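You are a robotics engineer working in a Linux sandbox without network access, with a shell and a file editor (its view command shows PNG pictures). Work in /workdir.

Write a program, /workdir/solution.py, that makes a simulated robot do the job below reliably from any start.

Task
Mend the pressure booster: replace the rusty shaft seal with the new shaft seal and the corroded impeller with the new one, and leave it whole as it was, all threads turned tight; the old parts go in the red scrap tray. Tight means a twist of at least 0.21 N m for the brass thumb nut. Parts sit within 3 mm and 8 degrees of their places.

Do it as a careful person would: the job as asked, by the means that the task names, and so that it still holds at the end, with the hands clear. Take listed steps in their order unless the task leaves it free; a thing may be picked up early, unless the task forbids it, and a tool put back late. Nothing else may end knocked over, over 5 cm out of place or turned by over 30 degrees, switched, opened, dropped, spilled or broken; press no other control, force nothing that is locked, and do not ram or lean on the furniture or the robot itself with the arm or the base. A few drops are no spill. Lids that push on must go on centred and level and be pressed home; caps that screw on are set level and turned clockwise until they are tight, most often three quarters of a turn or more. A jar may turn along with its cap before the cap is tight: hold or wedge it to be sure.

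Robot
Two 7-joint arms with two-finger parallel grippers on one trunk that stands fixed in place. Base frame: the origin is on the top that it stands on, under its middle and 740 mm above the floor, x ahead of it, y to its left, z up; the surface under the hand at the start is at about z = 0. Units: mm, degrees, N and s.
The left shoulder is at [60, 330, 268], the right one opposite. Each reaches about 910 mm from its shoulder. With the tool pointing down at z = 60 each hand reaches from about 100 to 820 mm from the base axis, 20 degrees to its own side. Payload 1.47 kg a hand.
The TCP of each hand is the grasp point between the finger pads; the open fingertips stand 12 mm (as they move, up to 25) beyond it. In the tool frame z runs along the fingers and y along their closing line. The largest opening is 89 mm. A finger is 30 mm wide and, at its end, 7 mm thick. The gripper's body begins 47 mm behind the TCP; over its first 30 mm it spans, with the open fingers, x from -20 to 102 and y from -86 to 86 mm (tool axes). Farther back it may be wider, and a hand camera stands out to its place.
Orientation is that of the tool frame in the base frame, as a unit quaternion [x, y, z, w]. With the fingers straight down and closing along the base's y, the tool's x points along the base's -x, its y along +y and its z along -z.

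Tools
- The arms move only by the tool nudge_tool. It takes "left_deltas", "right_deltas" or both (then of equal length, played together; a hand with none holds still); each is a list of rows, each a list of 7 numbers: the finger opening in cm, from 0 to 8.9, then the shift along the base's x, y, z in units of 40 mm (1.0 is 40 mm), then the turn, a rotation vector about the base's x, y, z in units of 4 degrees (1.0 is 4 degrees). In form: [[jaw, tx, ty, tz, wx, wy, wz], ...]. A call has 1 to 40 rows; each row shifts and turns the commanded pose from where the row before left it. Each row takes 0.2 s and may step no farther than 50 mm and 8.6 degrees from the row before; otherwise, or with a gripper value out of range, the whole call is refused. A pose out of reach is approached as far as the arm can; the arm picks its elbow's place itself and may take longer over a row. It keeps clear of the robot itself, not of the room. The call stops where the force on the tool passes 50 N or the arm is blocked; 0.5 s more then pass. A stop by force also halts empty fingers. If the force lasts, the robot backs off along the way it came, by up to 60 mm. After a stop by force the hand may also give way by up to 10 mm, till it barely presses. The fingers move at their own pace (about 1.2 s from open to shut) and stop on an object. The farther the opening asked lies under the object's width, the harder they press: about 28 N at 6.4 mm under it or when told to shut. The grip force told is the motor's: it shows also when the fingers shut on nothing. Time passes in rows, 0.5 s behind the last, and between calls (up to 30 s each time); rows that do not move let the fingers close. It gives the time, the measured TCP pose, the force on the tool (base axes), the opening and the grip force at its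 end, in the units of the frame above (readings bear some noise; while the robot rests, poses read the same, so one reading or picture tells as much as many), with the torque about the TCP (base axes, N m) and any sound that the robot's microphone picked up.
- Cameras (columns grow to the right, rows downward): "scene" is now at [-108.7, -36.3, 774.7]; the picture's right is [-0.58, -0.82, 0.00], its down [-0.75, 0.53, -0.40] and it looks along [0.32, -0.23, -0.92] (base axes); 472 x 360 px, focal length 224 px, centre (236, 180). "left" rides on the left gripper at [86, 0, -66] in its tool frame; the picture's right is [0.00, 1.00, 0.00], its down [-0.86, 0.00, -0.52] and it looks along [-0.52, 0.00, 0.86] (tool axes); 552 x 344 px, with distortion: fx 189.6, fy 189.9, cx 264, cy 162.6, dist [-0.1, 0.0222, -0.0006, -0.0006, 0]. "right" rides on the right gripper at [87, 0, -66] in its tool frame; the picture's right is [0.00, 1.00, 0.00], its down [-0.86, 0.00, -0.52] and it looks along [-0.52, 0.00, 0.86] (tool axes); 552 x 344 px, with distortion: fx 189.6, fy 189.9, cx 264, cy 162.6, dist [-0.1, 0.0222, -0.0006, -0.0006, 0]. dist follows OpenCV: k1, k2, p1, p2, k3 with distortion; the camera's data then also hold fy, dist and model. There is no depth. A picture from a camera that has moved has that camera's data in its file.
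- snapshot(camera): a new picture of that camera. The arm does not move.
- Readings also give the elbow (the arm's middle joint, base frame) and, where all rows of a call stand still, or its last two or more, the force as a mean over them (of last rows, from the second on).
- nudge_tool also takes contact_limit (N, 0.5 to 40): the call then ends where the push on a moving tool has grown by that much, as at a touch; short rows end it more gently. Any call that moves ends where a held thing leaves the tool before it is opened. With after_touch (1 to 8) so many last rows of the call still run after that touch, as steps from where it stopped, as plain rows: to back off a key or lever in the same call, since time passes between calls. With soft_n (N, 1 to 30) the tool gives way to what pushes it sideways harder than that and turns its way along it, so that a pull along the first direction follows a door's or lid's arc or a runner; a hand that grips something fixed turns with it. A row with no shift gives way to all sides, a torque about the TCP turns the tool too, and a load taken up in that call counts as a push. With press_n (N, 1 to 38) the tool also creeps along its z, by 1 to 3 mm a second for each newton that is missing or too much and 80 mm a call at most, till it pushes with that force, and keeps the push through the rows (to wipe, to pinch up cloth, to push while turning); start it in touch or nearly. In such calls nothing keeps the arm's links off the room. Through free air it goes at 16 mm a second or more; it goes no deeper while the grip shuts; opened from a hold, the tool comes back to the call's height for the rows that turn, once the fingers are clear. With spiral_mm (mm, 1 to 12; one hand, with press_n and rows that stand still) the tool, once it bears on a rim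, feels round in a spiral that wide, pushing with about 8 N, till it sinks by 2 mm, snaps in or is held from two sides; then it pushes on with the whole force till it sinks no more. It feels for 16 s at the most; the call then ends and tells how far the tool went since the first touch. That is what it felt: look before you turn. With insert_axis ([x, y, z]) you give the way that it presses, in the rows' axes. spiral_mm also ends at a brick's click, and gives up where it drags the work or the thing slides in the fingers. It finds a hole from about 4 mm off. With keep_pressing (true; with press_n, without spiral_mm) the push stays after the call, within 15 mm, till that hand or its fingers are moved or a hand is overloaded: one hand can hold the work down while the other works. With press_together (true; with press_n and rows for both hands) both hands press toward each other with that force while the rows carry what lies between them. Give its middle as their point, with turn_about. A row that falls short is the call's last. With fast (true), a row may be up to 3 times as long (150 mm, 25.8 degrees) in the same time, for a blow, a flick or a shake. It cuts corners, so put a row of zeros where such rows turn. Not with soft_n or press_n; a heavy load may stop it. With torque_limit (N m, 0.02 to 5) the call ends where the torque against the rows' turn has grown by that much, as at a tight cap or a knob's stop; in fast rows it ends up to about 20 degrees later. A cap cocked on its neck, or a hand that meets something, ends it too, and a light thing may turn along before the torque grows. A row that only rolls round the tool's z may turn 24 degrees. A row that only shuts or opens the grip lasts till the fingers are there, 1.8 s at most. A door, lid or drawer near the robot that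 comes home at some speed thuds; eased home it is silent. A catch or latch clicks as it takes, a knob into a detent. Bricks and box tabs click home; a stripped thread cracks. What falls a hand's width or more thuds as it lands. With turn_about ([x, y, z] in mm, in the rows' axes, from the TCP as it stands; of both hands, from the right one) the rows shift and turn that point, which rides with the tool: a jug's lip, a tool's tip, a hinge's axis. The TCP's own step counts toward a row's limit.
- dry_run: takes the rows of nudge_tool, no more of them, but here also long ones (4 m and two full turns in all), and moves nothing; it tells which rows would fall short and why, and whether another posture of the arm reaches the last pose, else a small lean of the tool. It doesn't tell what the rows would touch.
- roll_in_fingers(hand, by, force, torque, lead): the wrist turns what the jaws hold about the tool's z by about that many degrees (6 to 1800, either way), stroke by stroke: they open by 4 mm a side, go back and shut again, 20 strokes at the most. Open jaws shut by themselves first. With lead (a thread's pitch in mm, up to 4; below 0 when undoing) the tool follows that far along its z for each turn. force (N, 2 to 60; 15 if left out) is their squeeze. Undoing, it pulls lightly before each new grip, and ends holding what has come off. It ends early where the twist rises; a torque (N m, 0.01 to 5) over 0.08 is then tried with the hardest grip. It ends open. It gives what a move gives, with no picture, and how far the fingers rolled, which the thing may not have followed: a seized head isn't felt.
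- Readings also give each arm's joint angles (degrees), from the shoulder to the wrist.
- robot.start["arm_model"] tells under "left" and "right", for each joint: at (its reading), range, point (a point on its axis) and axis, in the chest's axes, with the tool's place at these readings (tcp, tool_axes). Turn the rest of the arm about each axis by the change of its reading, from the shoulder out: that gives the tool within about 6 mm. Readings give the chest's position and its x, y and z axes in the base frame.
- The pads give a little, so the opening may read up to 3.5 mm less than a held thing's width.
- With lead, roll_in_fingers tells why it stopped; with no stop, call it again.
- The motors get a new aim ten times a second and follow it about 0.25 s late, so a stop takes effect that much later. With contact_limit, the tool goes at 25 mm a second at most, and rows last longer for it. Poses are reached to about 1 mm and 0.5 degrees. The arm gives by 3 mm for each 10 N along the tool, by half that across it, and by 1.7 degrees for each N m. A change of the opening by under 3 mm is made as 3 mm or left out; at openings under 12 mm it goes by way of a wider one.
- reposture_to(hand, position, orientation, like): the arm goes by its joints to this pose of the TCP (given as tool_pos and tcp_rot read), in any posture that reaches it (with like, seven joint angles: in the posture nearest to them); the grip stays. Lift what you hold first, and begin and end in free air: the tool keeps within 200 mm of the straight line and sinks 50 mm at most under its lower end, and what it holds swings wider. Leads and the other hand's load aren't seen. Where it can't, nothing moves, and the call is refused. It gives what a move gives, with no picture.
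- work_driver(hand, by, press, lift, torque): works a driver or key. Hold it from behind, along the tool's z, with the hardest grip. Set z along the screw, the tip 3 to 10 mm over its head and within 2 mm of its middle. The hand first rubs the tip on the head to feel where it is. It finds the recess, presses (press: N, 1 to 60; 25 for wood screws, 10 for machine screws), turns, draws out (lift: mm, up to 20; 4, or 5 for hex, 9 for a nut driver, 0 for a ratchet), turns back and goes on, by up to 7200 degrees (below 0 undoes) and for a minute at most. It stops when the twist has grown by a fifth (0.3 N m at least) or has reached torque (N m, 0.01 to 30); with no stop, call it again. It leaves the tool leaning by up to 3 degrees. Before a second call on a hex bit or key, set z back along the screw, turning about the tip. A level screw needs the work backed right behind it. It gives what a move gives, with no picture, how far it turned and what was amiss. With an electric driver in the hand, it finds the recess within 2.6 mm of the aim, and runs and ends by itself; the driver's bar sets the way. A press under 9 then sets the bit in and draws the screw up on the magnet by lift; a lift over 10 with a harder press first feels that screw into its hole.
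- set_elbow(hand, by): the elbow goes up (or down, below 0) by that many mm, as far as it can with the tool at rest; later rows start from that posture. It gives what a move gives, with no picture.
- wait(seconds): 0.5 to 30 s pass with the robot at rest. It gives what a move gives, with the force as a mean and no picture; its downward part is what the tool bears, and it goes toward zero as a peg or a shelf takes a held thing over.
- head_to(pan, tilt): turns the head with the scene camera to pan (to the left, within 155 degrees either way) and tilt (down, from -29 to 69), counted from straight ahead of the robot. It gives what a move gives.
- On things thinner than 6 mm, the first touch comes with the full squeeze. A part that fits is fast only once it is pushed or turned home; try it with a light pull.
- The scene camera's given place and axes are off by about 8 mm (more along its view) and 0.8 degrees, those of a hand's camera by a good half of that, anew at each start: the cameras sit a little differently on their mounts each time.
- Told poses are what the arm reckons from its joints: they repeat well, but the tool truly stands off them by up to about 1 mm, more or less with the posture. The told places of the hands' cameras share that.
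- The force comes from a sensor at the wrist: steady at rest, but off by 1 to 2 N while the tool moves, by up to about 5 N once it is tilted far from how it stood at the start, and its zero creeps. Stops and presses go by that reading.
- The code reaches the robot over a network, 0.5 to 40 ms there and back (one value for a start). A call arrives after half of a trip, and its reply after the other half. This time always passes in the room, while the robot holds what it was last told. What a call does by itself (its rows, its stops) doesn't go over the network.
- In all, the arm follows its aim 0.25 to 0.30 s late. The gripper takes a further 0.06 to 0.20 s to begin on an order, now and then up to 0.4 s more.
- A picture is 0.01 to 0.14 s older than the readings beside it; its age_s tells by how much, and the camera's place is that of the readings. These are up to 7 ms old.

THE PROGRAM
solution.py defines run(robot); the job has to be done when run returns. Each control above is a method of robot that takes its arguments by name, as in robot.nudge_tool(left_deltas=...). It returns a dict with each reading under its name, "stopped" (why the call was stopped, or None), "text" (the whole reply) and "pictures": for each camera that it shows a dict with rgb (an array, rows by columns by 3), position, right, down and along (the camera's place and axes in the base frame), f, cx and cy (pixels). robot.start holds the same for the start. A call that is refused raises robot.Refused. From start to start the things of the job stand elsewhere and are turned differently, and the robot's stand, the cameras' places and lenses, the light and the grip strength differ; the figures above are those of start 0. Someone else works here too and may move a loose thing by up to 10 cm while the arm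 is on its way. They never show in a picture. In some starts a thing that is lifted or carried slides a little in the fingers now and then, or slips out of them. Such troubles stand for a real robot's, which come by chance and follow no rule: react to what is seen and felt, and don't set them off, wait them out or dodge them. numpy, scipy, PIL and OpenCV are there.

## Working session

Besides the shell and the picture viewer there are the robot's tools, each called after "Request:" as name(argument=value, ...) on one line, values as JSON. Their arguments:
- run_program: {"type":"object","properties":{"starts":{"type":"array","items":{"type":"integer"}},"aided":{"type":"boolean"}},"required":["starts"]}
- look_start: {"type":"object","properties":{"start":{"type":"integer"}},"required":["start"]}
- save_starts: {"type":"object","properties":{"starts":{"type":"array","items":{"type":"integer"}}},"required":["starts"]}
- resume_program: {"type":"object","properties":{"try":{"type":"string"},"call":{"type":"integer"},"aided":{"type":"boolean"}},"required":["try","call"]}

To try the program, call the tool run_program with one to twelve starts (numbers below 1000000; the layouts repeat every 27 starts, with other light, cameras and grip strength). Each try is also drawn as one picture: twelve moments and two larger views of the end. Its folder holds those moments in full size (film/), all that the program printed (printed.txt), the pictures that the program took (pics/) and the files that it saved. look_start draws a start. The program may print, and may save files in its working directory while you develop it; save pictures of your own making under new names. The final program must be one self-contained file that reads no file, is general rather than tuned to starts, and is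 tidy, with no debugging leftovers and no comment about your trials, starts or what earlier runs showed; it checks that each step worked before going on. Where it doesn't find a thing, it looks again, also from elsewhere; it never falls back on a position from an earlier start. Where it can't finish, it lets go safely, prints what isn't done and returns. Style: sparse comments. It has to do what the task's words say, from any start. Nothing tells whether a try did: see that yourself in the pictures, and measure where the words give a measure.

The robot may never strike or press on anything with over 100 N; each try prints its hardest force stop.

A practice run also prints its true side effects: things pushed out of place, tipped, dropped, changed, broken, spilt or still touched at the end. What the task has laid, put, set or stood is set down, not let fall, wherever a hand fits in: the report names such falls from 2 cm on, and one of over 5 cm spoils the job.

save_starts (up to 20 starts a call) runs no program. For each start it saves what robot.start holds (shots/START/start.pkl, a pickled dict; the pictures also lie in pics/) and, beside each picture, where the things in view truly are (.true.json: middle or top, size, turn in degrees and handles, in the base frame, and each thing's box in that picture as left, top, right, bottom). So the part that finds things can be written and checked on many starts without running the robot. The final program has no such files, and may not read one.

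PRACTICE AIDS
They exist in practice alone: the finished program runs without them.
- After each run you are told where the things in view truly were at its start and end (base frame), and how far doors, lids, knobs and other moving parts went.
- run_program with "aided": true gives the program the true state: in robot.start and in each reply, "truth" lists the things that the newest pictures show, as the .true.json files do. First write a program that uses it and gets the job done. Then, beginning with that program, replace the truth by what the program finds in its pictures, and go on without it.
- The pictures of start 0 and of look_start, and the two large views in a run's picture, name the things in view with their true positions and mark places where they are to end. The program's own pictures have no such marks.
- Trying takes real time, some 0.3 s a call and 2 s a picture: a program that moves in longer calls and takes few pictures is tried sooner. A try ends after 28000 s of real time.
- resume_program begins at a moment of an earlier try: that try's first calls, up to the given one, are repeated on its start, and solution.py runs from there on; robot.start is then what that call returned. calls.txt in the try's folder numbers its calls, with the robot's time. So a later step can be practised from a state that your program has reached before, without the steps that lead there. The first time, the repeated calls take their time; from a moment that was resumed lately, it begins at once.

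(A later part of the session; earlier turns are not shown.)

```bash
cd /workdir && grep -v "stroke.move" runs/023_start61/log.txt | sed -n '50,260p' | sed 's/; the commanded pose is now the measured one//; s/, / /g' | cut -c1-190
```

```text
    > search 10 500 1.49 [310.0 -41.9 0.0 -1.0] 1.49 [312.0 -45.9 0.0 -1.0] 0.55 [-50.0 -133.9 0.0 282.0]
23 unscrew.move 52.4 [29.9 -559.9 368.8] F [0.1 -0.1 0.1] Tz -0.01 gap 36.0 q7 4
24 unscrew.reach_stud.hover.swing_to 56.3 [159.7 -169.7 368.9] F [0.2 -0.5 -0.3] Tz -0.01 gap 36.0 q7 -1
    > reach_stud [160.0 -169.8 171.5] 58.0 0 270.0
28 unscrew.settle.move 58.1 [160.4 -169.9 215.3] F [-0.2 -0.1 0.0] Tz 0.00 gap 36.0 q7 -2
29 unscrew.move 59.5 [160.3 -169.9 190.6] F [-0.2 -0.1 0.3] Tz -0.01 gap 36.0 q7 -2
30 unscrew.swivel.move 61.4 [160.1 -169.2 189.6] F [0.3 -0.1 -0.3] Tz -0.01 gap 36.0 q7 104
        # brass thumb nut [160 -170 172] 171 0
        # brass thumb nut [160 -170 173] 81 0
        # brass thumb nut [160 -170 174] -9 0
        # brass thumb nut [160 -170 175] -98 0
        # brass thumb nut [160 -170 176] 171 0
        # brass thumb nut [160 -170 177] 81 0
        # brass thumb nut [160 -170 178] -9 0
        # brass thumb nut [160 -170 179] -98 0
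        # brass thumb nut [160 -170 179] 171 0
40 unscrew.swivel.move 127.1 [159.8 -169.9 196.8] F [-0.1 0.0 -0.2] Tz 0.00 gap 36.0 q7 -1
41 unscrew.grip.move 128.6 [159.7 -169.7 198.1] F [0.7 0.1 0.1] Tz 0.00 gap 25.6 q7 -1
42 unscrew.touch.move 131.0 [159.4 -169.3 210.2] F [0.0 -0.5 -0.7] Tz -0.01 gap 25.6 q7 -1
        # brass thumb nut [159 -170 191] 171 0
43 unscrew.rise.move 132.7 [159.4 -169.8 369.3] F [0.1 0.1 -0.7] Tz -0.02 gap 25.6 q7 -1
        # brass thumb nut [159 -170 350] 171 1
    > free_spots casing [158.0 165.1] [298.0 -234.9] [418.0 -509.9] [273.0 -279.9]
    > free_spots nut [263.0 -194.9] [263.0 -244.9] [273.0 -294.9] [308.0 -219.9]
44 unscrew.set_down.carry.hover.swing_to 134.3 [263.3 -195.0 369.2] F [0.1 0.2 -0.6] Tz -0.01 gap 25.6 q7 26
        # brass thumb nut [263 -195 350] 121 0
46 unscrew.set_down.slide.look SNAP
        # brass thumb nut [263 -195 349] 121 0
    > slide nut [-1.1 0.5 -0.8 -0.0]
47 unscrew.set_down.move 137.1 [262.3 -195.3 42.0] F [0.0 0.0 -0.5] Tz 0.01 gap 25.6 q7 26
        # brass thumb nut [262 -195 23] 121 0
48 unscrew.set_down.touch.move 140.2 [264.2 -194.7 26.4] F [-0.3 0.0 -0.1] Tz -0.01 gap 25.6 q7 25 stopped in row 13 (right hand): the force on the tool changed by as much as was asked; the 
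        # brass thumb nut [264 -195 8] 121 0
49 unscrew.set_down.release.move 141.4 [264.2 -194.7 26.3] F [-0.2 0.2 0.0] Tz -0.01 gap 38.8 q7 25
50 unscrew.set_down.rise.move 144.5 [265.2 -195.0 370.2] F [0.0 0.1 -0.3] Tz -0.01 gap 38.8 q7 25
51 unscrew.move 145.8 [265.2 -194.9 370.1] F [-0.1 0.1 -0.1] Tz -0.01 gap 36.0 q7 25
52 unscrew.reach_stud.hover.swing_to 147.7 [69.6 -115.0 368.5] F [0.1 -0.2 -0.3] Tz -0.01 gap 36.0 q7 -2
    > reach_stud [69.7 -114.8 171.5] 87.4 0 270.0
56 unscrew.settle.move 149.6 [70.1 -114.3 215.8] F [-0.1 -0.3 0.1] Tz 0.00 gap 36.0 q7 -2
57 unscrew.move 150.9 [69.2 -115.1 190.4] F [0.1 0.2 0.2] Tz -0.01 gap 36.0 q7 -2
58 unscrew.swivel.move 152.8 [69.7 -115.1 190.4] F [0.2 0.1 0.1] Tz -0.01 gap 36.0 q7 108
        # brass thumb nut [70 -115 172] 155 0
        # brass thumb nut [70 -115 173] 65 0
        # brass thumb nut [70 -115 174] -25 0
        # brass thumb nut [70 -115 175] -114 0
        # brass thumb nut [70 -115 176] 156 0
        # brass thumb nut [70 -115 177] 66 0
        # brass thumb nut [70 -115 178] -24 0
        # brass thumb nut [70 -115 179] -114 0
        # brass thumb nut [70 -115 179] 155 0
68 unscrew.swivel.move 218.4 [70.6 -114.9 197.1] F [0.1 -0.2 0.2] Tz 0.00 gap 36.0 q7 -2
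69 unscrew.grip.move 219.8 [70.2 -114.9 197.1] F [-0.1 -0.4 0.3] Tz 0.00 gap 25.6 q7 -2
70 unscrew.touch.move 222.3 [70.1 -115.5 210.9] F [0.4 -0.1 -0.8] Tz -0.01 gap 25.6 q7 -2
        # brass thumb nut [70 -115 193] 154 0
71 unscrew.rise.move 224.1 [69.4 -115.1 368.7] F [0.2 0.1 -0.4] Tz -0.01 gap 25.6 q7 -1
        # brass thumb nut [69 -115 351] 154 0
    > free_spots casing [158.0 165.1] [418.0 -509.9] [253.0 -494.9] [108.0 160.1]
    > free_spots nut [273.0 -279.9] [323.0 -254.9] [243.0 -444.9] [208.0 -4.9]
72 unscrew.set_down.carry.hover.swing_to 226.6 [323.4 -255.3 369.2] F [0.2 -0.1 -0.6] Tz -0.01 gap 25.6 q7 -2
        # brass thumb nut [324 -255 351] 85 0
74 unscrew.set_down.slide.look SNAP
    > slide nut [1.0 0.7 2.2 -0.0]
75 unscrew.set_down.move 229.4 [322.4 -254.9 41.4] F [0.0 0.0 -0.9] Tz -0.01 gap 25.6 q7 -2
        # brass thumb nut [323 -255 23] 85 0
76 unscrew.set_down.touch.move 232.7 [322.8 -254.7 25.6] F [-0.2 -0.2 0.0] Tz 0.00 gap 25.6 q7 -2 stopped in row 14 (right hand): the force on the tool changed by as much as was asked; the c
        # brass thumb nut [323 -255 8] 85 0
77 unscrew.set_down.release.move 233.8 [322.7 -254.7 25.6] F [0.0 0.1 -0.1] Tz 0.00 gap 38.8 q7 -2
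78 unscrew.set_down.rise.move 237.0 [322.7 -254.7 369.0] F [0.5 0.2 0.0] Tz -0.01 gap 38.8 q7 -2
79 unscrew.move 238.2 [322.8 -254.7 368.6] F [0.1 0.0 -0.2] Tz -0.01 gap 36.0 q7 -2
80 unscrew.reach_stud.hover.swing_to 240.5 [75.1 -173.3 367.8] F [0.3 -0.1 0.0] Tz -0.02 gap 36.0 q7 -2
    > reach_stud [70.0 -225.2 175.9] 84.5 18 110.0
84 unscrew.settle.move 242.3 [70.1 -218.6 219.1] F [0.3 0.3 0.0] Tz -0.02 gap 36.0 q7 -2
85 unscrew.settle.move 243.1 [71.0 -219.8 219.1] F [0.1 -0.3 0.0] Tz -0.01 gap 36.0 q7 -2
86 unscrew.move 244.4 [70.1 -219.6 193.3] F [-0.1 0.1 0.1] Tz 0.00 gap 36.0 q7 -2
87 unscrew.swivel.move 246.0 [75.1 -221.6 194.1] F [-0.1 0.0 -0.1] Tz 0.00 gap 36.0 q7 31
        # brass thumb nut [70 -225 172] 27 0
        # brass thumb nut [70 -225 172] 137 0
        # brass thumb nut [70 -225 173] -107 0
        # brass thumb nut [70 -225 173] 3 0
        # brass thumb nut [70 -225 173] 117 0
        # brass thumb nut [70 -225 174] -133 0
        # brass thumb nut [70 -225 174] -17 0
        # brass thumb nut [70 -225 175] 93 0
        # brass thumb nut [70 -225 175] -152 0
        # brass thumb nut [70 -225 175] -41 0
        # brass thumb nut [70 -225 176] 73 0
        # brass thumb nut [70 -225 176] -177 0
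        # brass thumb nut [70 -225 177] -62 0
        # brass thumb nut [70 -225 177] 48 0
        # brass thumb nut [70 -225 177] 163 0
        # brass thumb nut [70 -225 178] -87 0
        # brass thumb nut [70 -225 178] 28 0
        # brass thumb nut [70 -225 179] 138 0
        # brass thumb nut [70 -225 179] -107 0
        # brass thumb nut [70 -225 179] 3 0
        # brass thumb nut [70 -225 179] 118 0
109 unscrew.swivel.move 359.1 [70.3 -219.5 201.1] F [0.0 0.1 -0.2] Tz -0.01 gap 36.4 q7 -2
110 unscrew.grip.move 360.4 [70.2 -219.5 201.2] F [-0.1 0.2 -0.2] Tz 0.00 gap 27.2 q7 -2
        # brass thumb nut [70 -225 179] 117 0
111 unscrew.touch.move 362.9 [70.4 -219.6 214.9] F [0.3 -0.1 -0.5] Tz -0.02 gap 27.2 q7 -2
        # brass thumb nut [70 -225 193] 117 0
112 unscrew.rise.move 364.7 [75.1 -175.0 367.9] F [0.0 0.1 -0.4] Tz 0.00 gap 27.2 q7 -2
        # brass thumb nut [75 -181 346] 117 0
    > free_spots casing [158.0 165.1] [418.0 -509.9] [253.0 -494.9] [108.0 160.1]
    > free_spots nut [243.0 -444.9] [208.0 -4.9] [213.0 -484.9] [13.0 170.1]
113 unscrew.set_down.carry.hover.swing_to 368.0 [337.3 -512.5 368.6] F [0.4 0.3 -0.3] Tz 0.02 gap 27.2 q7 2
        # brass thumb nut [333 -509 346] -3 0
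115 unscrew.set_down.slide.look SNAP
    > slide nut [0.7 0.1 0.4 -0.0]
116 unscrew.set_down.move 371.0 [247.1 -447.9 43.3] F [-0.1 0.5 -0.5] Tz 0.02 gap 27.2 q7 2
        # brass thumb nut [243 -445 21] -3 0
117 unscrew.set_down.touch.move 374.1 [248.3 -448.8 29.4] F [0.0 0.6 0.4] Tz 0.02 gap 27.2 q7 2 stopped in row 13 (right hand): the force on the tool changed by as much as was asked; the com
        # brass thumb nut [244 -446 8] -3 0
118 unscrew.set_down.release.move 375.2 [248.3 -448.8 29.4] F [0.2 0.1 -0.3] Tz 0.01 gap 39.2 q7 2
119 unscrew.set_down.rise.move 378.4 [338.7 -512.1 367.9] F [-0.1 0.5 -0.1] Tz 0.01 gap 39.2 q7 2
    > free_spots casing [158.0 165.1] [418.0 -509.9] [108.0 160.1] [428.0 -559.9]
120 put_aside.pick.move 379.6 [338.4 -512.0 367.9] F [-0.1 0.3 -0.1] Tz 0.00 gap 52.4 q7 2
121 put_aside.pick.approach.hover.swing_to 383.8 [97.5 -170.1 369.2] F [0.3 0.2 0.0] Tz -0.01 gap 52.4 q7 -15
    > approach casing True (np.int64(90) 0)
123 put_aside.pick.move 385.2 [98.4 -169.8 276.4] F [0.3 0.4 0.2] Tz 0.00 gap 52.4 q7 -15
124 put_aside.pick.look SNAP
    > search 1 130 1.45 [98.0 -171.8 112.0 120.0] 1.07 [106.8 -138.7 112.0 330.0] 1.06 [128.6 -141.2 112.0 116.0]
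    > see casing True [98.1 -170.4 112.0 118.5]
125 put_aside.pick.settle.move 386.7 [98.1 -170.9 225.6] F [0.1 0.3 -0.3] Tz 0.00 gap 52.4 q7 -14
126 put_aside.pick.move 389.1 [98.6 -169.6 193.4] F [0.5 0.1 0.0] Tz 0.00 gap 52.4 q7 -14
127 put_aside.pick.grip.move 390.4 [98.5 -169.5 193.5] F [-0.2 0.0 0.0] Tz 0.02 gap 37.9 q7 -14
128 put_aside.pick.look SNAP
129 put_aside.pick.move 395.2 [98.0 -169.7 277.4] F [0.3 0.3 -4.4] Tz 0.00 gap 37.9 q7 -14
        # booster casing [97 -170 235] -91 0
130 put_aside.pick.rise.move 396.8 [98.3 -170.1 369.1] F [0.1 0.1 -4.6] Tz -0.01 gap 37.9 q7 -14
        # booster casing [97 -170 327] -91 0
131 put_aside.set_down.carry.hover.swing_to 399.1 [157.9 165.8 368.6] F [0.0 -0.1 -4.1] Tz 0.00 gap 37.9 q7 -1
        # booster casing [157 166 326] -100 1
133 put_aside.set_down.slide.look SNAP
        # corroded impeller [98 -170 149] -90 0
    > slide casing [-0.2 0.6 0.5 -2.5]
134 put_aside.set_down.move 401.7 [158.0 164.8 97.0] F [0.2 -0.1 -4.2] Tz 0.00 gap 37.9 q7 0
        # booster casing [157 165 55] -100 0
135 put_aside.set_down.touch.move 404.7 [158.1 164.2 82.2] F [0.5 0.7 -2.4] Tz -0.02 gap 37.9 q7 -1 stopped in row 12 (right hand): the force on the tool changed by as much as was asked; the
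        # booster casing [157 164 40] -99 0
136 put_aside.set_down.release.move 405.9 [158.1 164.2 82.3] F [0.3 0.2 -0.1] Tz -0.01 gap 51.7 q7 -1
137 put_aside.set_down.rise.move 408.8 [158.0 164.0 369.9] F [-0.6 0.3 -0.1] Tz -0.01 gap 51.7 q7 -1
138 scrap.fetch.pick.move 409.9 [157.8 164.0 369.9] F [0.5 0.1 -0.3] Tz -0.01 gap 31.6 q7 -1
139 scrap.fetch.pick.approach.hover.swing_to 414.0 [98.4 -170.1 368.4] F [0.4 0.8 -0.2] Tz 0.00 gap 31.6 q7 -15
    > approach corroded impeller True (np.int64(90) 0)
141 scrap.fetch.pick.move 415.6 [97.5 -170.2 229.7] F [0.1 0.3 -0.3] Tz 0.01 gap 31.6 q7 -16
142 scrap.fetch.pick.look SNAP
    > search 1 130 1.69 [97.4 -169.9 139.0 87.0] 0.69 [78.6 -166.8 139.0 173.0] 0.61 [93.6 -192.4 139.0 7.0]
    > see corroded impeller True [97.1 -170.4 139.0 89.2]
143 scrap.fetch.pick.settle.move 416.8 [97.4 -169.6 193.3] F [0.2 0.3 0.1] Tz 0.01 gap 31.6 q7 -15
144 scrap.fetch.pick.settle.move 417.5 [96.6 -170.4 193.3] F [0.4 0.4 -0.3] Tz 0.00 gap 32.1 q7 -14
145 scrap.fetch.pick.move 419.1 [97.0 -171.2 173.5] F [0.1 0.4 0.2] Tz 0.00 gap 31.6 q7 -14
146 scrap.fetch.pick.grip.move 420.6 [97.7 -171.5 173.2] F [2.7 0.2 -0.1] Tz 0.01 gap 20.0 q7 -14
        # corroded impeller [98 -170 149] -91 0
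147 scrap.fetch.pick.look SNAP
148 scrap.fetch.pick.move 424.2 [96.8 -169.4 230.2] F [0.0 0.3 -1.5] Tz 0.00 gap 20.0 q7 -14
        # corroded impeller [97 -168 206] -91 0
149 scrap.fetch.pick.rise.move 425.9 [97.4 -169.7 369.1] F [0.3 0.4 -1.2] Tz -0.02 gap 20.0 q7 -14
        # corroded impeller [97 -168 345] -91 0
150 scrap.set_down.carry.hover.swing_to 429.9 [78.2 -583.7 369.3] F [0.0 0.3 -1.4] Tz 0.00 gap 20.0 q7 -44
        # corroded impeller [80 -585 345] 140 1
152 scrap.set_down.slide.look SNAP
    > slide corroded impeller [2.0 -0.5 0.8 0.3]
153 scrap.set_down.move 432.8 [78.4 -584.0 68.7] F [0.1 0.3 -1.3] Tz 0.00 gap 20.0 q7 -43
        # corroded impeller [79 -585 45] 140 0
154 scrap.set_down.touch.move 437.8 [78.7 -584.0 38.1] F [-0.1 0.1 -0.1] Tz -0.01 gap 20.0 q7 -42 stopped in row 22 (right hand): the force on the tool changed by as much as was asked; the c
        # corroded impeller [80 -585 14] 140 0
155 scrap.set_down.release.move 438.7 [78.7 -584.0 38.0] F [0.3 0.6 0.3] Tz 0.00 gap 31.6 q7 -42
156 scrap.set_down.rise.move 441.9 [79.9 -584.9 369.9] F [0.1 0.2 0.1] Tz -0.01 gap 31.6 q7 -42
157 scrap.fetch.pick.move 442.8 [79.9 -584.9 369.9] F [0.2 0.4 0.0] Tz 0.00 gap 38.8 q7 -42
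158 scrap.fetch.pick.approach.hover.swing_to 448.0 [83.3 -145.1 368.6] F [0.1 0.4 0.0] Tz -0.01 gap 38.8 q7 -33
    > approach rusty seal True (np.int64(120) 10)
160 scrap.fetch.pick.move 449.6 [97.0 -167.7 226.3] F [0.3 0.3 0.1] Tz -0.01 gap 38.8 q7 -34
161 scrap.fetch.pick.look SNAP
        # rusty shaft seal [98 -170 128] -90 0
    > search 1 130 1.62 [97.4 -168.7 117.0 1.0] 0.41 [144.9 -268.7 117.0 1.0] 0.38 [84.3 -148.0 117.0 -1.0]
    > see rusty seal True [97.7 -168.9 117.0 1.0]
162 scrap.fetch.pick.settle.move 450.6 [93.7 -161.8 173.2] F [0.3 0.0 -0.3] Tz -0.01 gap 38.8 q7 -33
163 scrap.fetch.pick.settle.move 451.4 [93.9 -162.1 172.2] F [0.3 0.0 0.1] Tz -0.01 gap 38.8 q7 -33
164 scrap.fetch.pick.move 453.1 [95.9 -167.1 148.8] F [0.1 0.4 0.2] Tz -0.01 gap 38.8 q7 -32
165 scrap.fetch.pick.grip.move 454.7 [96.1 -167.0 148.8] F [1.3 0.9 0.1] Tz -0.01 gap 26.7 q7 -32
166 scrap.fetch.pick.look SNAP
167 scrap.fetch.pick.move 459.3 [95.5 -167.5 227.3] F [0.2 0.3 -0.2] Tz -0.02 gap 26.7 q7 -34
        # rusty shaft seal [97 -170 206] -93 0
168 scrap.fetch.pick.rise.move 461.0 [82.9 -146.1 368.6] F [0.0 0.2 -0.4] Tz -0.01 gap 26.7 q7 -34
        # rusty shaft seal [84 -149 348] -93 1
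169 scrap.set_down.carry.hover.swing_to 465.1 [48.6 -581.0 368.1] F [0.4 0.1 -0.5] Tz 0.00 gap 26.7 q7 -62
        # rusty shaft seal [46 -580 347] 126 0
171 scrap.set_down.slide.look SNAP
    > slide rusty seal [-0.1 0.8 -0.2 0.0]
172 scrap.set_down.move 468.0 [0.0 -561.7 66.0] F [0.2 0.2 -0.1] Tz 0.00 gap 26.7 q7 -58
        # rusty shaft seal [-3 -561 45] 126 1
173 scrap.set_down.touch.move 473.0 [-2.4 -562.2 36.2] F [0.2 -0.2 0.5] Tz -0.01 gap 26.7 q7 -56 stopped in row 22 (right hand): the force on the tool changed by as much as was asked; the co
        # rusty shaft seal [-5 -561 15] 126 1
174 scrap.set_down.release.move 474.1 [-2.4 -562.1 36.2] F [0.2 0.4 0.2] Tz 0.01 gap 38.8 q7 -56
        # rusty shaft seal [-5 -561 15] 126 0
175 scrap.set_down.rise.move 477.3 [49.1 -580.6 368.8] F [0.3 0.5 -0.2] Tz 0.00 gap 38.8 q7 -61
176 fit.fetch.pick.move 478.0 [49.1 -580.8 368.9] F [0.5 0.1 -0.1] Tz 0.00 gap 38.8 q7 -61
177 fit.fetch.pick.approach.hover.swing_to 481.6 [259.5 -45.3 368.8] F [0.4 0.0 0.1] Tz -0.02 gap 38.8 q7 5
    > approach new seal True (np.int64(50) 10)
179 fit.fetch.pick.move 484.2 [227.6 -84.2 86.8] F [0.3 0.4 0.2] Tz -0.01 gap 38.8 q7 4
180 fit.fetch.pick.look SNAP
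    > search 1 130 1.76 [218.6 -92.4 0.0 -1.0] 1.41 [238.0 -73.7 0.0 1.0] 1.18 [225.5 -139.9 0.0 0.0]
    > see new seal True [218.7 -91.8 0.0 -1.0]
181 fit.fetch.pick.settle.move 485.3 [223.6 -86.0 55.2] F [0.1 0.2 -0.2] Tz -0.01 gap 38.8 q7 4
182 fit.fetch.pick.move 487.0 [220.8 -88.3 32.0] F [0.2 -0.1 -0.6] Tz 0.00 gap 38.8 q7 5
183 fit.fetch.pick.grip.move 488.6 [221.0 -88.5 32.4] F [0.3 0.5 0.8] Tz -0.01 gap 27.2 q7 5
        # new shaft seal [218 -92 11] -173 0
184 fit.fetch.pick.look SNAP
185 fit.fetch.pick.move 489.6 [220.6 -89.0 39.3] F [0.2 0.0 -0.3] Tz -0.02 gap 27.2 q7 5
        # new shaft seal [218 -93 18] -173 0
```

```bash
cd /workdir && cat > lg <<'EOF'
#!/bin/sh
# lg run from to  : condensed log between call numbers
awk -v a=$2 -v b=$3 '/^[0-9]+ /{n=$1} n>=a&&n<=b' /workdir/runs/$1/log.txt | sed -E 's/; the commanded pose is now the measured one//; s/, / /g; s/stopped in row ([0-9]+) \((left|right) hand\):/STOP\1/; s/the force on the tool changed by as much as was asked/touch/; s/np.int64//g; s/ q7 -?[0-9]+//; s/brass thumb //; s/^([0-9]+) [a-z_.]*\.([a-z_]+\.[a-z_]+)\.move/\1 \2/; s/\.move//; s/^ +/ /' | cut -c1-${4:-200}
EOF
chmod +x lg; ./lg 023_start61 185 310 260 | grep -v "rise\|swing_to\|SNAP"
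```

```text
185 fetch.pick 489.6 [220.6 -89.0 39.3] F [0.2 0.0 -0.3] Tz -0.02 gap 27.2
 # new shaft seal [218 -93 18] -173 0
 # new shaft seal [257 -48 348] -173 0
 # new shaft seal [85 -149 347] -102 0
189 fit.insert 496.0 [97.4 -167.4 218.5] F [0.3 0.7 -0.1] Tz -0.02 gap 27.2
 # new shaft seal [99 -171 197] -102 0
 > slide new seal [-0.7 0.9 1.1 -0.0]
191 insert.settle 497.3 [96.4 -168.0 196.0] F [0.2 0.3 -0.1] Tz -0.01 gap 27.2
 # new shaft seal [99 -172 175] -102 0
192 insert.settle 498.0 [97.5 -167.3 195.4] F [0.3 0.1 -0.1] Tz -0.01 gap 27.2
 # new shaft seal [100 -171 174] -102 0
193 insert.touch 500.2 [96.9 -166.7 186.7] F [0.3 0.3 0.4] Tz -0.01 gap 27.2 STOP8 touch; the commanded pose now lies on the row's line as far along as the tool got
 # new shaft seal [99 -171 165] -102 0
194 insert.press 511.4 [95.2 -165.1 146.3] F [0.4 0.3 0.1] Tz -0.02 gap 26.5 the right tool went since the first touch: [-1.9 1.4 -40.4] STOP3 it sank and bears again or is held from two sides
 # new shaft seal [98 -170 128] -97 0
195 fit.release 512.4 [95.1 -165.2 146.1] F [0.3 0.1 0.2] Tz -0.01 gap 38.8
196 fit.press_home 513.3 [95.6 -165.5 180.5] F [0.2 0.4 -0.1] Tz -0.02 gap 38.8
197 fit.press_home 515.5 [97.8 -169.3 176.4] F [0.2 0.4 0.0] Tz 0.00 gap 14.0
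198 press_home.touch 518.1 [98.1 -170.1 164.2] F [0.1 0.4 0.4] Tz 0.00 gap 13.6 STOP11 touch; the commanded pose now lies on the row's line as far along as the tool got
199 fit.press_home 521.9 [99.3 -168.6 164.1] F [-1.7 -12.4 36.9] Tz 0.01 gap 13.6
200 fit.press_home 522.6 [96.9 -170.9 164.4] F [-0.6 0.9 2.5] Tz -0.02 gap 14.4 STOP2 the held thing left the tool
PRINT While fitting the new seal: the arm was stopped: STOP2 the held thing left the tool.
201 let_go 523.8 [96.9 -170.9 164.3] F [0.2 0.3 0.0] Tz 0.00 gap 32.3
203 fetch.pick 527.1 [97.1 -170.7 369.4] F [0.2 -0.1 0.1] Tz -0.01 gap 39.2
 > approach new seal True ((50) 10)
206 fetch.pick 529.8 [97.1 -167.9 226.0] F [0.0 -0.3 -0.2] Tz 0.00 gap 39.2
 > search 1 130 1.27 [99.9 -168.0 117.0 -1.0] 1.22 [162.4 -139.9 117.0 0.0] 1.18 [170.5 -209.9 117.0 -1.0]
 > see new seal True [98.5 -168.6 117.0 -1.0]
208 pick.settle 530.9 [95.1 -161.8 173.2] F [0.3 0.1 0.2] Tz -0.01 gap 39.2
209 fetch.pick 532.8 [96.6 -165.7 148.8] F [0.3 0.2 0.2] Tz -0.01 gap 39.2
210 pick.grip 534.4 [96.2 -166.1 148.6] F [-2.2 -0.7 0.8] Tz -0.04 gap 26.5
212 fetch.pick 539.0 [96.8 -166.0 227.5] F [0.2 0.3 -0.3] Tz -0.02 gap 26.5
 # new shaft seal [99 -169 207] -97 0
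 # new shaft seal [86 -148 347] -97 0
 # new shaft seal [85 -149 348] -96 0
216 fit.insert 543.3 [96.8 -167.0 219.1] F [0.0 0.2 -0.5] Tz -0.01 gap 26.5
 # new shaft seal [99 -171 198] -96 0
 > slide new seal [-0.6 0.9 1.6 -0.0]
218 insert.settle 544.5 [96.8 -167.7 195.2] F [0.1 0.5 -0.3] Tz -0.01 gap 26.5
 # new shaft seal [99 -171 174] -96 0
219 insert.touch 546.8 [96.9 -167.3 186.0] F [0.4 0.8 0.2] Tz -0.01 gap 26.5 STOP9 touch; the commanded pose now lies on the row's line as far along as the tool got
 # new shaft seal [99 -171 165] -96 0
220 insert.press 557.0 [95.4 -166.1 148.3] F [0.5 0.7 0.5] Tz -0.01 gap 26.5 the right tool went since the first touch: [-1.6 1.0 -37.4] STOP3 it sank and bears again or is held from two sides
 # new shaft seal [98 -170 128] -96 1
221 fit.release 558.2 [95.4 -166.1 148.3] F [0.2 0.5 -0.1] Tz -0.02 gap 38.8
222 fit.press_home 559.1 [95.5 -166.2 180.0] F [-0.1 0.1 -0.1] Tz -0.01 gap 38.8
223 fit.press_home 561.1 [98.2 -169.9 177.5] F [0.4 0.5 0.0] Tz 0.00 gap 13.6
224 press_home.touch 563.8 [98.2 -169.7 164.8] F [0.3 0.3 0.5] Tz 0.00 gap 13.6 STOP11 touch; the commanded pose now lies on the row's line as far along as the tool got
225 fit.press_home 566.8 [99.0 -168.7 164.3] F [-3.3 -18.4 38.6] Tz 0.03 gap 12.7
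 # new shaft seal [98 -170 128] -96 0
226 fit.press_home 568.2 [97.0 -171.6 165.4] F [0.5 0.5 0.2] Tz -0.01 gap 14.4
228 fetch.pick 571.5 [97.6 -171.0 369.5] F [0.4 0.6 0.1] Tz -0.02 gap 32.3
 > approach new impeller True ((0) 10)
231 fetch.pick 576.9 [121.7 12.5 92.0] F [0.6 0.4 0.3] Tz 0.00 gap 32.3
 > search 1 130 1.70 [108.0 12.0 0.0 2.0] 0.60 [83.6 11.3 0.0 100.0] 0.60 [111.8 33.2 0.0 20.0]
 > see new impeller True [107.8 12.3 0.0 1.0]
233 pick.settle 578.2 [114.2 12.6 53.3] F [0.2 0.1 0.0] Tz 0.01 gap 32.3
234 fetch.pick 579.7 [111.0 12.9 37.1] F [0.5 0.4 0.1] Tz 0.00 gap 32.3
235 pick.grip 581.1 [111.4 12.9 37.1] F [0.1 0.2 0.0] Tz 0.01 gap 20.0
 # new impeller [108 13 10] 1 0
237 fetch.pick 582.1 [110.5 12.2 44.0] F [0.0 0.2 -1.7] Tz 0.00 gap 20.0
 # new impeller [107 12 17] 1 0
 # new impeller [163 13 342] 1 0
 # new impeller [98 -147 341] 89 0
241 fit.insert 588.9 [98.7 -165.7 223.3] F [0.3 0.4 -1.3] Tz -0.01 gap 20.0
 # new impeller [98 -170 196] 89 0
 > slide new impeller [-0.8 -6.3 -3.8 -1.8]
243 insert.settle 589.9 [98.5 -160.7 205.4] F [0.6 0.2 -1.2] Tz -0.01 gap 20.0
 # new impeller [98 -164 178] 91 1
244 insert.touch 592.4 [98.4 -160.7 194.0] F [0.3 0.4 0.3] Tz -0.01 gap 20.0 STOP10 touch; the commanded pose now lies on the row's line as far along as the tool got
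 # new impeller [98 -164 167] 91 1
245 insert.press 599.0 [98.3 -166.4 176.0] F [0.2 0.5 0.2] Tz -0.01 gap 20.0 the right tool went since the first touch: [-0.3 -5.9 -18.0] STOP3 it sank and bears again or is held from two sides
 # new impeller [98 -170 149] 91 0
246 fit.release 600.1 [98.3 -166.4 176.0] F [0.2 0.7 0.2] Tz -0.01 gap 31.6
247 fit.press_home 600.8 [98.0 -166.9 199.6] F [0.3 0.4 0.1] Tz -0.02 gap 31.6
248 fit.press_home 602.8 [98.3 -168.9 198.1] F [0.4 0.4 0.1] Tz -0.01 gap 13.6
249 press_home.touch 605.7 [98.2 -170.1 184.3] F [0.4 0.4 0.2] Tz 0.00 gap 13.6 STOP12 touch; the commanded pose now lies on the row's line as far along as the tool got
250 fit.press_home 608.7 [98.4 -169.4 184.2] F [-0.8 -2.8 15.7] Tz 0.00 gap 14.0
251 fit.press_home 609.6 [97.7 -171.6 196.0] F [0.3 0.7 -0.2] Tz -0.01 gap 13.6
253 fetch.pick 612.9 [98.0 -170.6 368.8] F [0.5 0.7 -0.1] Tz 0.00 gap 51.7
255 fit.fetch.pick.approach.hover.can_go DRY ['right hand would fall short: row 2 3 4 5 6 (row 2: the arm would meet the other arm; short by 7.0 mm and 0.0 degrees; another posture of the arm reaches the last pose)']
 > approach casing True ((330) 0)
258 fetch.pick 620.1 [158.4 165.1 136.0] F [0.3 0.4 0.1] Tz 0.00 gap 51.7
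 > search 1 130 1.08 [160.5 173.2 0.0 342.0] 0.97 [173.6 197.0 0.0 200.0] 0.79 [189.3 173.8 0.0 355.0]
 > see casing False [158.0 165.1 0.0 110.0]
 > search 6 600 1.78 [157.4 163.8 0.0 351.0] 1.22 [178.6 118.8 0.0 297.0] 1.16 [181.8 140.1 0.0 22.0]
 > see casing True [157.4 163.8 0.0 351.0]
273 fetch.pick 643.4 [30.3 -559.6 369.2] F [0.4 0.4 0.2] Tz 0.01 gap 51.7
 > approach casing True ((90) 0)
276 fetch.pick 649.9 [158.4 163.2 137.0] F [0.2 0.5 0.0] Tz -0.01 gap 51.7
 > search 1 130 1.15 [159.3 173.2 0.0 227.0] 0.97 [173.6 197.0 0.0 200.0] 0.78 [189.3 173.8 0.0 354.0]
 > see casing False [157.4 163.8 0.0 351.0]
 > search 6 600 1.81 [158.0 163.8 0.0 351.0] 1.18 [179.3 117.0 0.0 55.0] 1.17 [181.1 139.5 0.0 18.0]
 > see casing True [158.0 163.8 0.0 351.0]
291 fetch.pick 673.2 [29.8 -559.8 368.6] F [0.4 0.5 0.1] Tz 0.00 gap 51.7
 > approach casing True ((90) 0)
294 fetch.pick 679.6 [158.7 164.2 135.8] F [0.0 0.2 0.2] Tz 0.00 gap 51.7
 > search 1 130 1.11 [159.9 171.3 0.0 227.0] 0.97 [174.9 198.8 0.0 199.0] 0.87 [186.1 183.8 0.0 257.0]
 > see casing False [158.0 163.8 0.0 351.0]
 > search 6 600 1.78 [157.4 163.8 0.0 351.0] 1.25 [169.3 108.8 0.0 282.0] 1.18 [181.8 140.7 0.0 22.0]
 > see casing True [157.4 163.8 0.0 351.0]
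309 fetch.pick 702.8 [29.8 -559.7 368.9] F [0.4 0.4 0.2] Tz 0.00 gap 51.7
 > approach casing True ((90) 0)
```

```bash
cd /workdir && ./lg 023_start61 312 420 220 | grep -v "rise\|swing_to\|SNAP"
```

```text
312 fetch.pick 709.2 [157.8 164.0 136.1] F [0.2 0.3 0.3] Tz 0.00 gap 51.7
 > search 1 130 1.30 [158.6 163.2 0.0 351.0] 0.98 [172.4 195.1 0.0 201.0] 0.88 [184.9 182.0 0.0 138.0]
 > see casing True [157.8 163.8 0.0 350.9]
314 pick.settle 710.6 [158.0 163.7 114.1] F [0.0 0.5 0.1] Tz 0.00 gap 51.7
315 fetch.pick 713.0 [157.3 163.5 81.6] F [0.0 0.3 0.1] Tz 0.00 gap 51.7
316 pick.grip 714.5 [157.4 163.4 81.7] F [0.1 0.2 0.3] Tz -0.03 gap 37.9
 # booster casing [156 164 40] -99 0
318 fetch.pick 715.7 [157.9 163.8 89.0] F [0.0 0.4 -4.1] Tz -0.01 gap 37.9
 # booster casing [157 165 48] -99 0
 # booster casing [157 165 328] -99 0
 # booster casing [96 -169 327] -90 0
322 fit.insert 721.6 [98.2 -170.0 290.9] F [-0.1 0.5 -4.1] Tz 0.00 gap 37.9
 # booster casing [97 -169 249] -90 0
 > slide casing [-0.2 1.4 1.2 -0.1]
324 insert.settle 722.9 [98.8 -170.5 269.3] F [0.1 0.5 -4.0] Tz 0.00 gap 37.9
 # booster casing [97 -169 228] -90 0
325 insert.settle 723.6 [98.0 -171.1 268.5] F [0.3 0.1 -4.0] Tz 0.00 gap 37.9
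 # booster casing [97 -170 227] -90 0
326 insert.touch 732.2 [98.2 -171.8 207.8] F [0.2 0.8 -4.3] Tz -0.02 gap 37.9
 # booster casing [97 -171 166] -90 0
327 insert.touch 735.1 [98.3 -171.4 193.6] F [0.0 0.6 -2.7] Tz 0.02 gap 37.9 STOP12 touch; the commanded pose now lies on the row's line as far along as the tool got
 # booster casing [97 -171 152] -90 0
328 fit.release 736.2 [98.3 -171.4 193.6] F [0.3 0.5 0.2] Tz 0.00 gap 51.7
329 fit.press_home 737.2 [98.0 -171.8 232.7] F [0.2 0.3 0.2] Tz -0.02 gap 51.7
330 fit.press_home 738.9 [97.7 -169.3 231.0] F [0.1 0.4 0.3] Tz 0.00 gap 13.6
331 press_home.touch 742.0 [98.0 -169.7 217.3] F [0.1 0.4 0.3] Tz 0.00 gap 13.6 STOP12 touch; the commanded pose now lies on the row's line as far along as the tool got
332 fit.press_home 744.9 [98.4 -169.2 217.2] F [-0.4 -4.5 12.6] Tz 0.01 gap 13.6
333 fit.press_home 745.9 [97.2 -170.5 230.0] F [0.3 0.6 0.1] Tz -0.01 gap 13.6
335 fetch.pick 749.3 [97.9 -170.7 369.1] F [0.2 0.7 -0.1] Tz -0.01 gap 38.8
 > approach nut True ((60) 0)
338 fetch.pick 753.5 [262.8 -194.7 80.9] F [0.3 0.1 0.2] Tz 0.00 gap 38.8
 > search 1 130 1.95 [323.0 -254.9 0.0 1.0] 1.92 [263.6 -194.3 0.0 -1.0] 0.26 [283.0 -188.7 0.0 1.0]
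 > see nut True [263.5 -194.5 0.0 -1.0]
340 pick.settle 754.5 [264.1 -195.1 49.1] F [0.4 0.0 0.1] Tz -0.01 gap 38.8
341 pick.settle 755.3 [263.2 -194.3 48.8] F [0.3 0.5 0.4] Tz 0.00 gap 38.8
342 fetch.pick 757.0 [263.7 -194.0 26.1] F [0.7 0.8 -0.5] Tz -0.01 gap 38.8
343 pick.grip 758.6 [263.8 -193.8 26.6] F [0.5 0.4 0.4] Tz 0.00 gap 26.0
 # nut [263 -194 8] 122 0
345 fetch.pick 759.6 [263.8 -195.1 34.3] F [0.1 0.4 -0.3] Tz -0.01 gap 26.0
 # nut [264 -195 15] 122 1
 # nut [262 -195 350] 122 1
 # nut [160 -170 350] 171 1
 > reach_stud [160.0 -169.8 171.5] 58.0 0 270.0
351 screw_on.insert 765.6 [159.9 -170.4 235.9] F [-0.3 0.5 -0.2] Tz 0.00 gap 26.0
 # nut [160 -171 217] 171 1
 > slide nut [0.3 0.5 0.9 0.0]
353 insert.settle 766.9 [160.4 -170.2 214.1] F [0.1 0.6 -0.2] Tz 0.00 gap 26.0
 # nut [160 -170 195] 171 1
354 insert.settle 767.6 [160.4 -170.3 213.9] F [0.2 0.5 -0.2] Tz 0.00 gap 26.0
355 insert.touch 770.5 [160.0 -169.8 198.2] F [0.4 0.3 0.4] Tz 0.02 gap 26.0 STOP12 touch; the commanded pose now lies on the row's line as far along as the tool got
356 screw_on.release 771.7 [160.0 -169.8 198.1] F [0.4 0.7 0.0] Tz 0.00 gap 38.8
357 screw_on 773.0 [160.1 -169.8 198.1] F [0.0 0.3 0.1] Tz 0.00 gap 36.0
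358 screw_on.swivel 774.9 [160.0 -170.5 198.2] F [0.6 0.4 0.1] Tz -0.02 gap 36.0
359 screw_on.stroke 782.2 [159.9 -169.5 197.9] F [0.3 0.4 -0.3] Tz -0.01 gap 36.0
 # nut [160 -170 178] -100 0
360 screw_on.stroke 788.9 [159.6 -170.0 196.4] F [0.1 0.2 0.1] Tz -0.02 gap 36.0
 # nut [160 -170 177] -10 0
361 screw_on.stroke 796.2 [160.2 -169.6 196.5] F [0.4 0.6 -0.1] Tz -0.01 gap 36.0
 # nut [160 -170 176] 80 0
362 screw_on.stroke 802.9 [160.0 -169.2 195.3] F [0.2 0.2 0.2] Tz 0.00 gap 36.0
 # nut [160 -170 175] 170 0
363 screw_on.stroke 810.6 [160.5 -170.1 194.5] F [0.5 0.5 0.0] Tz -0.01 gap 36.0
 # nut [160 -170 174] -100 0
364 screw_on.stroke 817.6 [159.6 -169.4 193.4] F [0.4 0.4 -0.1] Tz -0.01 gap 36.0
 # nut [160 -170 173] -10 0
365 screw_on.stroke 824.5 [160.6 -170.2 192.7] F [0.1 0.5 0.1] Tz -0.01 gap 36.0
 # nut [160 -170 172] 80 0
366 screw_on.stroke 831.7 [159.4 -169.9 190.8] F [0.3 0.1 0.3] Tz -0.01 gap 36.0
 # nut [160 -170 172] 170 0
367 screw_on.stroke 838.6 [160.1 -169.6 191.0] F [0.5 0.5 0.5] Tz -0.01 gap 35.6
 # nut [160 -170 172] 160 0
368 screw_on.tighten 839.4 [160.1 -169.8 191.0] F [0.1 0.2 0.3] Tz -0.01 gap 35.6
369 tighten.swivel 841.1 [160.2 -170.1 190.6] F [0.4 0.5 0.1] Tz -0.01 gap 35.6
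370 screw_on.tighten 842.7 [160.2 -170.1 190.5] F [-0.6 0.3 0.1] Tz 0.09 gap 26.5
371 screw_on.tighten 843.8 [160.1 -169.8 190.4] F [0.8 1.3 0.0] Tz 0.31 gap 26.7
372 screw_on.tighten 845.0 [160.1 -169.9 190.3] F [0.6 0.7 0.4] Tz 0.28 gap 27.2
373 screw_on.tighten 846.1 [160.1 -169.8 190.2] F [0.9 0.4 0.3] Tz 0.19 gap 27.6
374 screw_on.tighten 847.3 [160.2 -169.6 190.2] F [0.0 1.1 0.1] Tz 0.24 gap 27.6
375 screw_on.tighten 848.4 [160.1 -169.6 190.1] F [-0.5 0.0 0.4] Tz 0.19 gap 28.0
376 screw_on.tighten 849.5 [160.2 -169.4 189.9] F [1.0 0.0 0.2] Tz 0.06 gap 28.0
377 screw_on.tighten 850.7 [160.2 -169.6 189.9] F [2.7 2.1 0.2] Tz 0.04 gap 28.0
378 screw_on.tighten 851.9 [160.2 -169.7 189.9] F [0.1 0.6 0.4] Tz 0.10 gap 27.6
379 screw_on.tighten 853.0 [160.2 -169.6 189.8] F [0.6 0.7 0.3] Tz 0.08 gap 27.6
380 screw_on.tighten 854.9 [160.2 -169.8 189.9] F [-0.3 -0.6 0.0] Tz 0.05 gap 27.2
381 screw_on.tighten 856.1 [160.1 -169.8 190.0] F [0.5 1.1 -0.8] Tz 0.00 gap 26.7
382 screw_on.tighten 857.2 [160.1 -169.9 190.1] F [-0.1 0.6 -0.4] Tz -0.15 gap 26.5
383 screw_on.tighten 858.4 [160.0 -169.8 190.1] F [-0.2 0.2 0.2] Tz 0.10 gap 26.0
384 screw_on.tighten 859.5 [160.1 -169.9 190.2] F [0.1 0.2 -0.4] Tz 0.33 gap 26.0
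385 screw_on.tighten 861.4 [160.1 -169.9 190.0] F [0.4 0.6 0.1] Tz -0.01 gap 36.0
388 fetch.pick 864.9 [159.3 -170.7 370.0] F [0.1 0.7 0.1] Tz -0.01 gap 38.8
 > approach nut True ((90) 0)
391 fetch.pick 869.0 [321.5 -254.7 81.8] F [0.2 0.4 -0.1] Tz -0.01 gap 38.8
 > search 1 130 1.94 [323.0 -254.3 0.0 1.0] 0.38 [343.0 -250.5 0.0 1.0]
 > see nut True [323.2 -254.2 0.0 1.0]
393 pick.settle 870.0 [323.2 -254.3 49.4] F [0.3 0.6 0.0] Tz -0.01 gap 38.8
394 fetch.pick 871.8 [323.3 -254.4 26.1] F [0.1 0.4 0.4] Tz -0.01 gap 38.8
395 pick.grip 873.3 [323.2 -254.4 26.2] F [-0.1 0.4 0.3] Tz -0.01 gap 25.6
 # nut [323 -255 8] 89 0
397 fetch.pick 874.5 [324.1 -253.7 34.7] F [-0.1 0.1 -0.4] Tz -0.01 gap 25.6
 # nut [323 -254 16] 88 0
 # nut [321 -254 351] 88 0
 # nut [69 -116 350] 155 0
 > reach_stud [69.7 -114.8 171.5] 87.4 0 270.0
403 screw_on.insert 881.4 [70.0 -114.3 236.5] F [0.1 0.4 -0.5] Tz -0.01 gap 25.6
 # nut [70 -115 218] 155 0
 > slide nut [0.1 -0.6 1.0 -0.0]
405 insert.settle 882.6 [70.1 -114.4 213.2] F [0.1 0.2 -0.4] Tz -0.01 gap 25.6
 # nut [70 -115 194] 155 0
406 insert.touch 885.8 [70.1 -114.0 197.8] F [0.1 0.0 0.6] Tz 0.00 gap 25.6 STOP13 touch; the commanded pose now lies on the row's line as far along as the tool got
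407 screw_on.release 886.9 [70.1 -114.1 197.7] F [0.2 0.5 0.3] Tz -0.01 gap 38.8
408 screw_on 888.2 [70.1 -114.1 197.7] F [-0.1 0.2 0.3] Tz -0.01 gap 36.0
409 screw_on.swivel 890.1 [69.4 -114.8 198.2] F [0.0 0.2 0.4] Tz -0.02 gap 36.0
410 screw_on.stroke 894.9 [70.1 -114.8 197.4] F [-0.2 0.3 0.3] Tz -0.01 gap 36.0 STOP18 the torque grew by the amount asked
 # nut [70 -115 178] -115 0
411 screw_on.tighten 895.6 [70.1 -114.8 197.5] F [0.1 0.3 0.1] Tz -0.02 gap 36.0
412 tighten.swivel 897.8 [69.8 -114.9 197.3] F [-0.2 0.3 0.1] Tz -0.01 gap 36.0
413 screw_on.tighten 899.1 [70.0 -115.0 198.1] F [1.2 0.5 0.4] Tz 0.01 gap 27.6
414 screw_on.tighten 900.3 [70.0 -115.1 198.0] F [0.2 0.1 0.4] Tz 0.00 gap 27.6
 # nut [70 -115 178] -118 0
415 screw_on.tighten 901.4 [70.0 -115.1 198.0] F [0.4 0.3 0.1] Tz 0.02 gap 27.6
 # nut [70 -115 178] -121 0
416 screw_on.tighten 902.5 [70.0 -115.1 198.0] F [-0.1 0.5 0.3] Tz -0.01 gap 27.6
 # nut [70 -115 178] -124 0
417 screw_on.tighten 903.7 [69.9 -115.1 198.0] F [0.5 0.2 0.2] Tz 0.00 gap 27.6
 # nut [70 -115 178] -127 0
418 screw_on.tighten 904.9 [70.0 -115.1 197.9] F [-0.1 0.1 0.4] Tz 0.01 gap 27.6
 # nut [70 -115 178] -130 0
419 screw_on.tighten 906.0 [70.0 -115.1 197.9] F [0.0 0.1 0.4] Tz 0.00 gap 27.6
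 # nut [70 -115 178] -133 0
420 screw_on.tighten 907.1 [69.9 -115.1 197.9] F [-0.1 0.1 0.2] Tz 0.00 gap 27.6
 # nut [70 -115 178] -136 0
```

```bash
cd /workdir && grep -n "PRINT" runs/023_start56/log.txt; n=$(grep -B1 -m1 PRINT runs/023_start56/log.txt | head -n1 | cut -d' ' -f1); grep -B16 -A22 -m1 PRINT runs/023_start56/log.txt | cut -c1-170; cat dev/data.py; ls runs/023_start54/pics | head -n 50 | tr '\n' ' '; head -c 700 runs/023_start54/snaps.jsonl
```

```text
354:PRINT While fitting the new impeller: the fingers did not get the new impeller.
664:PRINT The pressure booster is mended.
212 fit.press_home.touch.move 524.0 [147.8, 179.8, 163.8] F [-0.3, -0.1, 0.9] Tz 0.01 gap 14.0 q7 -51 stopped in row 11 (left hand): the force on the tool changed by as m
        # new shaft seal [148, 180, 128] -118 0
213 fit.press_home.move 525.0 [146.9, 180.1, 183.9] F [-0.3, -0.1, 0.4] Tz -0.01 gap 14.0 q7 -50
214 fit.fetch.pick.rise.move 527.1 [146.6, 180.2, 368.5] F [-0.1, -0.5, 0.5] Tz -0.01 gap 14.0 q7 -51
215 fit.fetch.pick.move 528.3 [147.7, 180.0, 368.4] F [-0.2, -0.4, 0.4] Tz 0.00 gap 32.0 q7 -51
216 fit.fetch.pick.approach.hover.swing_to 531.0 [150.9, 24.5, 368.8] F [-0.6, 0.0, 0.6] Tz -0.01 gap 32.0 q7 42
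    > approach new impeller True (np.int64(180), 0)
218 fit.fetch.pick.move 533.5 [151.1, 26.7, 89.8] F [-0.7, -0.2, 0.4] Tz 0.00 gap 32.0 q7 42
219 fit.fetch.pick.look SNAP
    > search 1 130 1.88 [150.9, 25.8, 0.0, 145.0] 0.65 [140.9, 10.1, 0.0, 151.0] 0.55 [135.9, 33.9, 0.0, 85.0]
    > see new impeller True [150.9, 25.4, 0.0, 146.5]
220 fit.fetch.pick.settle.move 534.7 [151.0, 25.3, 54.2] F [-0.2, -0.1, 0.4] Tz 0.00 gap 32.0 q7 39
        # new impeller [126, -29, 10] 150 0
221 fit.fetch.pick.move 536.2 [151.1, 25.1, 34.7] F [-0.4, -0.2, 0.4] Tz 0.00 gap 32.0 q7 40
        # new impeller [112, -58, 10] 151 0
222 fit.fetch.pick.grip.move 537.8 [151.0, 25.2, 34.6] F [-0.4, -0.4, 0.4] Tz 0.00 gap 0.0 q7 40
PRINT While fitting the new impeller: the fingers did not get the new impeller.
223 let_go.move 539.1 [151.0, 25.2, 34.6] F [-0.4, -0.4, 0.3] Tz 0.00 gap 32.0 q7 40
224 let_go.rise.move 542.1 [151.3, 25.2, 369.6] F [-0.4, -0.2, 0.3] Tz -0.01 gap 32.0 q7 41
225 fit.fetch.pick.move 542.8 [151.4, 25.1, 369.2] F [-0.5, -0.3, 0.3] Tz -0.01 gap 32.0 q7 41
226 fit.fetch.pick.approach.hover.swing_to 543.8 [151.2, 25.3, 369.0] F [-0.3, -0.7, 0.3] Tz 0.00 gap 32.0 q7 40
    > approach new impeller True (np.int64(180), 0)
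228 fit.fetch.pick.move 546.3 [150.7, 25.9, 90.1] F [-0.5, -0.6, 0.5] Tz 0.00 gap 32.0 q7 39
229 fit.fetch.pick.look SNAP
    > search 1 130 1.92 [111.5, -58.3, 0.0, 152.0] 0.66 [95.2, -48.3, 0.0, 137.0] 0.59 [102.7, -75.8, 0.0, 70.0]
    > see new impeller True [111.0, -58.4, 0.0, 151.8]
230 fit.fetch.pick.rise.move 549.3 [150.7, 25.1, 369.1] F [-0.4, -0.1, 0.3] Tz -0.01 gap 32.0 q7 39
231 fit.fetch.pick.move 550.0 [150.9, 25.1, 368.9] F [-0.5, -0.2, 0.3] Tz -0.01 gap 32.0 q7 39
232 fit.fetch.pick.approach.hover.swing_to 551.5 [165.3, -88.1, 369.0] F [-1.0, -0.3, -0.1] Tz -0.02 gap 32.0 q7 44
    > approach new impeller True (np.int64(180), 10)
234 fit.fetch.pick.move 554.0 [122.3, -63.8, 91.3] F [-1.1, -0.5, 0.2] Tz -0.02 gap 32.0 q7 42
235 fit.fetch.pick.look SNAP
    > search 1 130 1.85 [111.6, -58.4, 0.0, 152.0] 0.72 [112.3, -80.9, 0.0, 66.0] 0.54 [114.1, -32.2, 0.0, 1.0]
    > see new impeller True [111.3, -58.3, 0.0, 151.5]
236 fit.fetch.pick.settle.move 555.2 [116.8, -61.5, 54.1] F [-1.6, -0.4, 0.6] Tz -0.02 gap 32.0 q7 42
237 fit.fetch.pick.move 556.8 [114.6, -59.5, 36.2] F [-1.1, -0.2, 0.6] Tz -0.02 gap 32.0 q7 42
238 fit.fetch.pick.grip.move 558.1 [114.6, -59.5, 36.3] F [-1.1, -0.5, 0.7] Tz -0.01 gap 20.0 q7 42
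        # new impeller [112, -59, 10] 152 0
239 fit.fetch.pick.look SNAP
import json,glob,cv2,numpy as np,os
LAY={int(k):v for k,v in json.load(open('/workdir/dev/layouts.json')).items()}
def pic(f):
    d=json.load(open(f[:-4]+'.json'))
    for k in ('position','right','down','along','dist'):
        if k in d: d[k]=np.array(d[k],float)
    d['rgb']=cv2.imread(f)[...,::-1].copy(); d['file']=f
    return d
def files(d,kind='hand',start=False):
    fs=sorted(glob.glob('/workdir/'+d+'/pics/*.png'),key=lambda f:int(os.path.basename(f).split('_')[0]))
    return [f for f in fs if (start or '/000_' not in f) and (('scene' in f)==(kind=='scene'))]
def src(*names):
    return ''.join(open(f).read() for f in sorted(glob.glob('/workdir/src/*.py')) if not names or os.path.basename(f)[0] in names)
def tile(ims,cols,out):
    H=max(i.shape[0] for i in ims);W=max(i.shape[1] for i in ims)
    ims=[cv2.copyMakeBorder(i if i.ndim==3 else np.dstack([i]*3),0,H-i.shape[0]+2,0,W-i.shape[1]+2,0) for i in ims]
    while len(ims)%cols: ims.append(ims[0]*0)
    cv2.imwrite(out,np.vstack([np.hstack(ims[i:i+cols]) for i in range(0,len(ims),cols)]))
def label(im,t):
    im=np.ascontiguousarray(im); cv2.putText(im,str(t),(3,14),0,0.45,(0,255,255),1); return im
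000_left.json 000_left.png 000_right.json 000_right.png 000_scene.json 000_scene.png 005_right.json 005_right.png 007_right.json 007_right.png 010_right.json 010_right.png 012_right.json 012_right.png 015_right.json 015_right.png 017_right.json 017_right.png 020_right.json 020_right.png 022_right.json 022_right.png 024_right.json 024_right.png 027_right.json 027_right.png 063_right.json 063_right.png 102_right.json 102_right.png 135_right.json 135_right.png 145_right.json 145_right.png 148_right.json 148_right.png 150_right.json 150_right.png 153_right.json 153_right.png 155_right.json 155_right.png 157_right.json 157_right.png 159_right.json 159_right.png 162_right.json 162_right.png 164_right.json 164_right.png {"n": 4, "where": "survey.find_pump.look", "cam": "right", "part": null, "pose": null, "hold": null, "hand": [[136.17979276993785, -113.63217203733579, 350.00003798351514], -64.26574012925666, -0.06093627455139896], "mount": [0.0, 0.0, 0.0, 0.0, 0.0, 0.0], "truth": [{"name": "new shaft seal", "centre": [71.0, 56.0, 11.0], "size": [28.0, 27.0, 22.0], "yaw": 44.0, "tilt": 0, "foot_top_z": [0.0, 22.0]}, {"name": "new impeller", "centre": [201.0, 73.0, 10.0], "size": [72.0, 72.0, 20.0], "yaw": 143.0, "tilt": 0, "foot_top_z": [0.0, 20.0]}, {"name": "booster casing", "centre": [147.0, -120.0, 152.0], "size": [133.0, 150.0, 80.0], "yaw": -90.0, "tilt": 0, "foot_top_z": [112.0, 192.0]}, {"name": "br
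```

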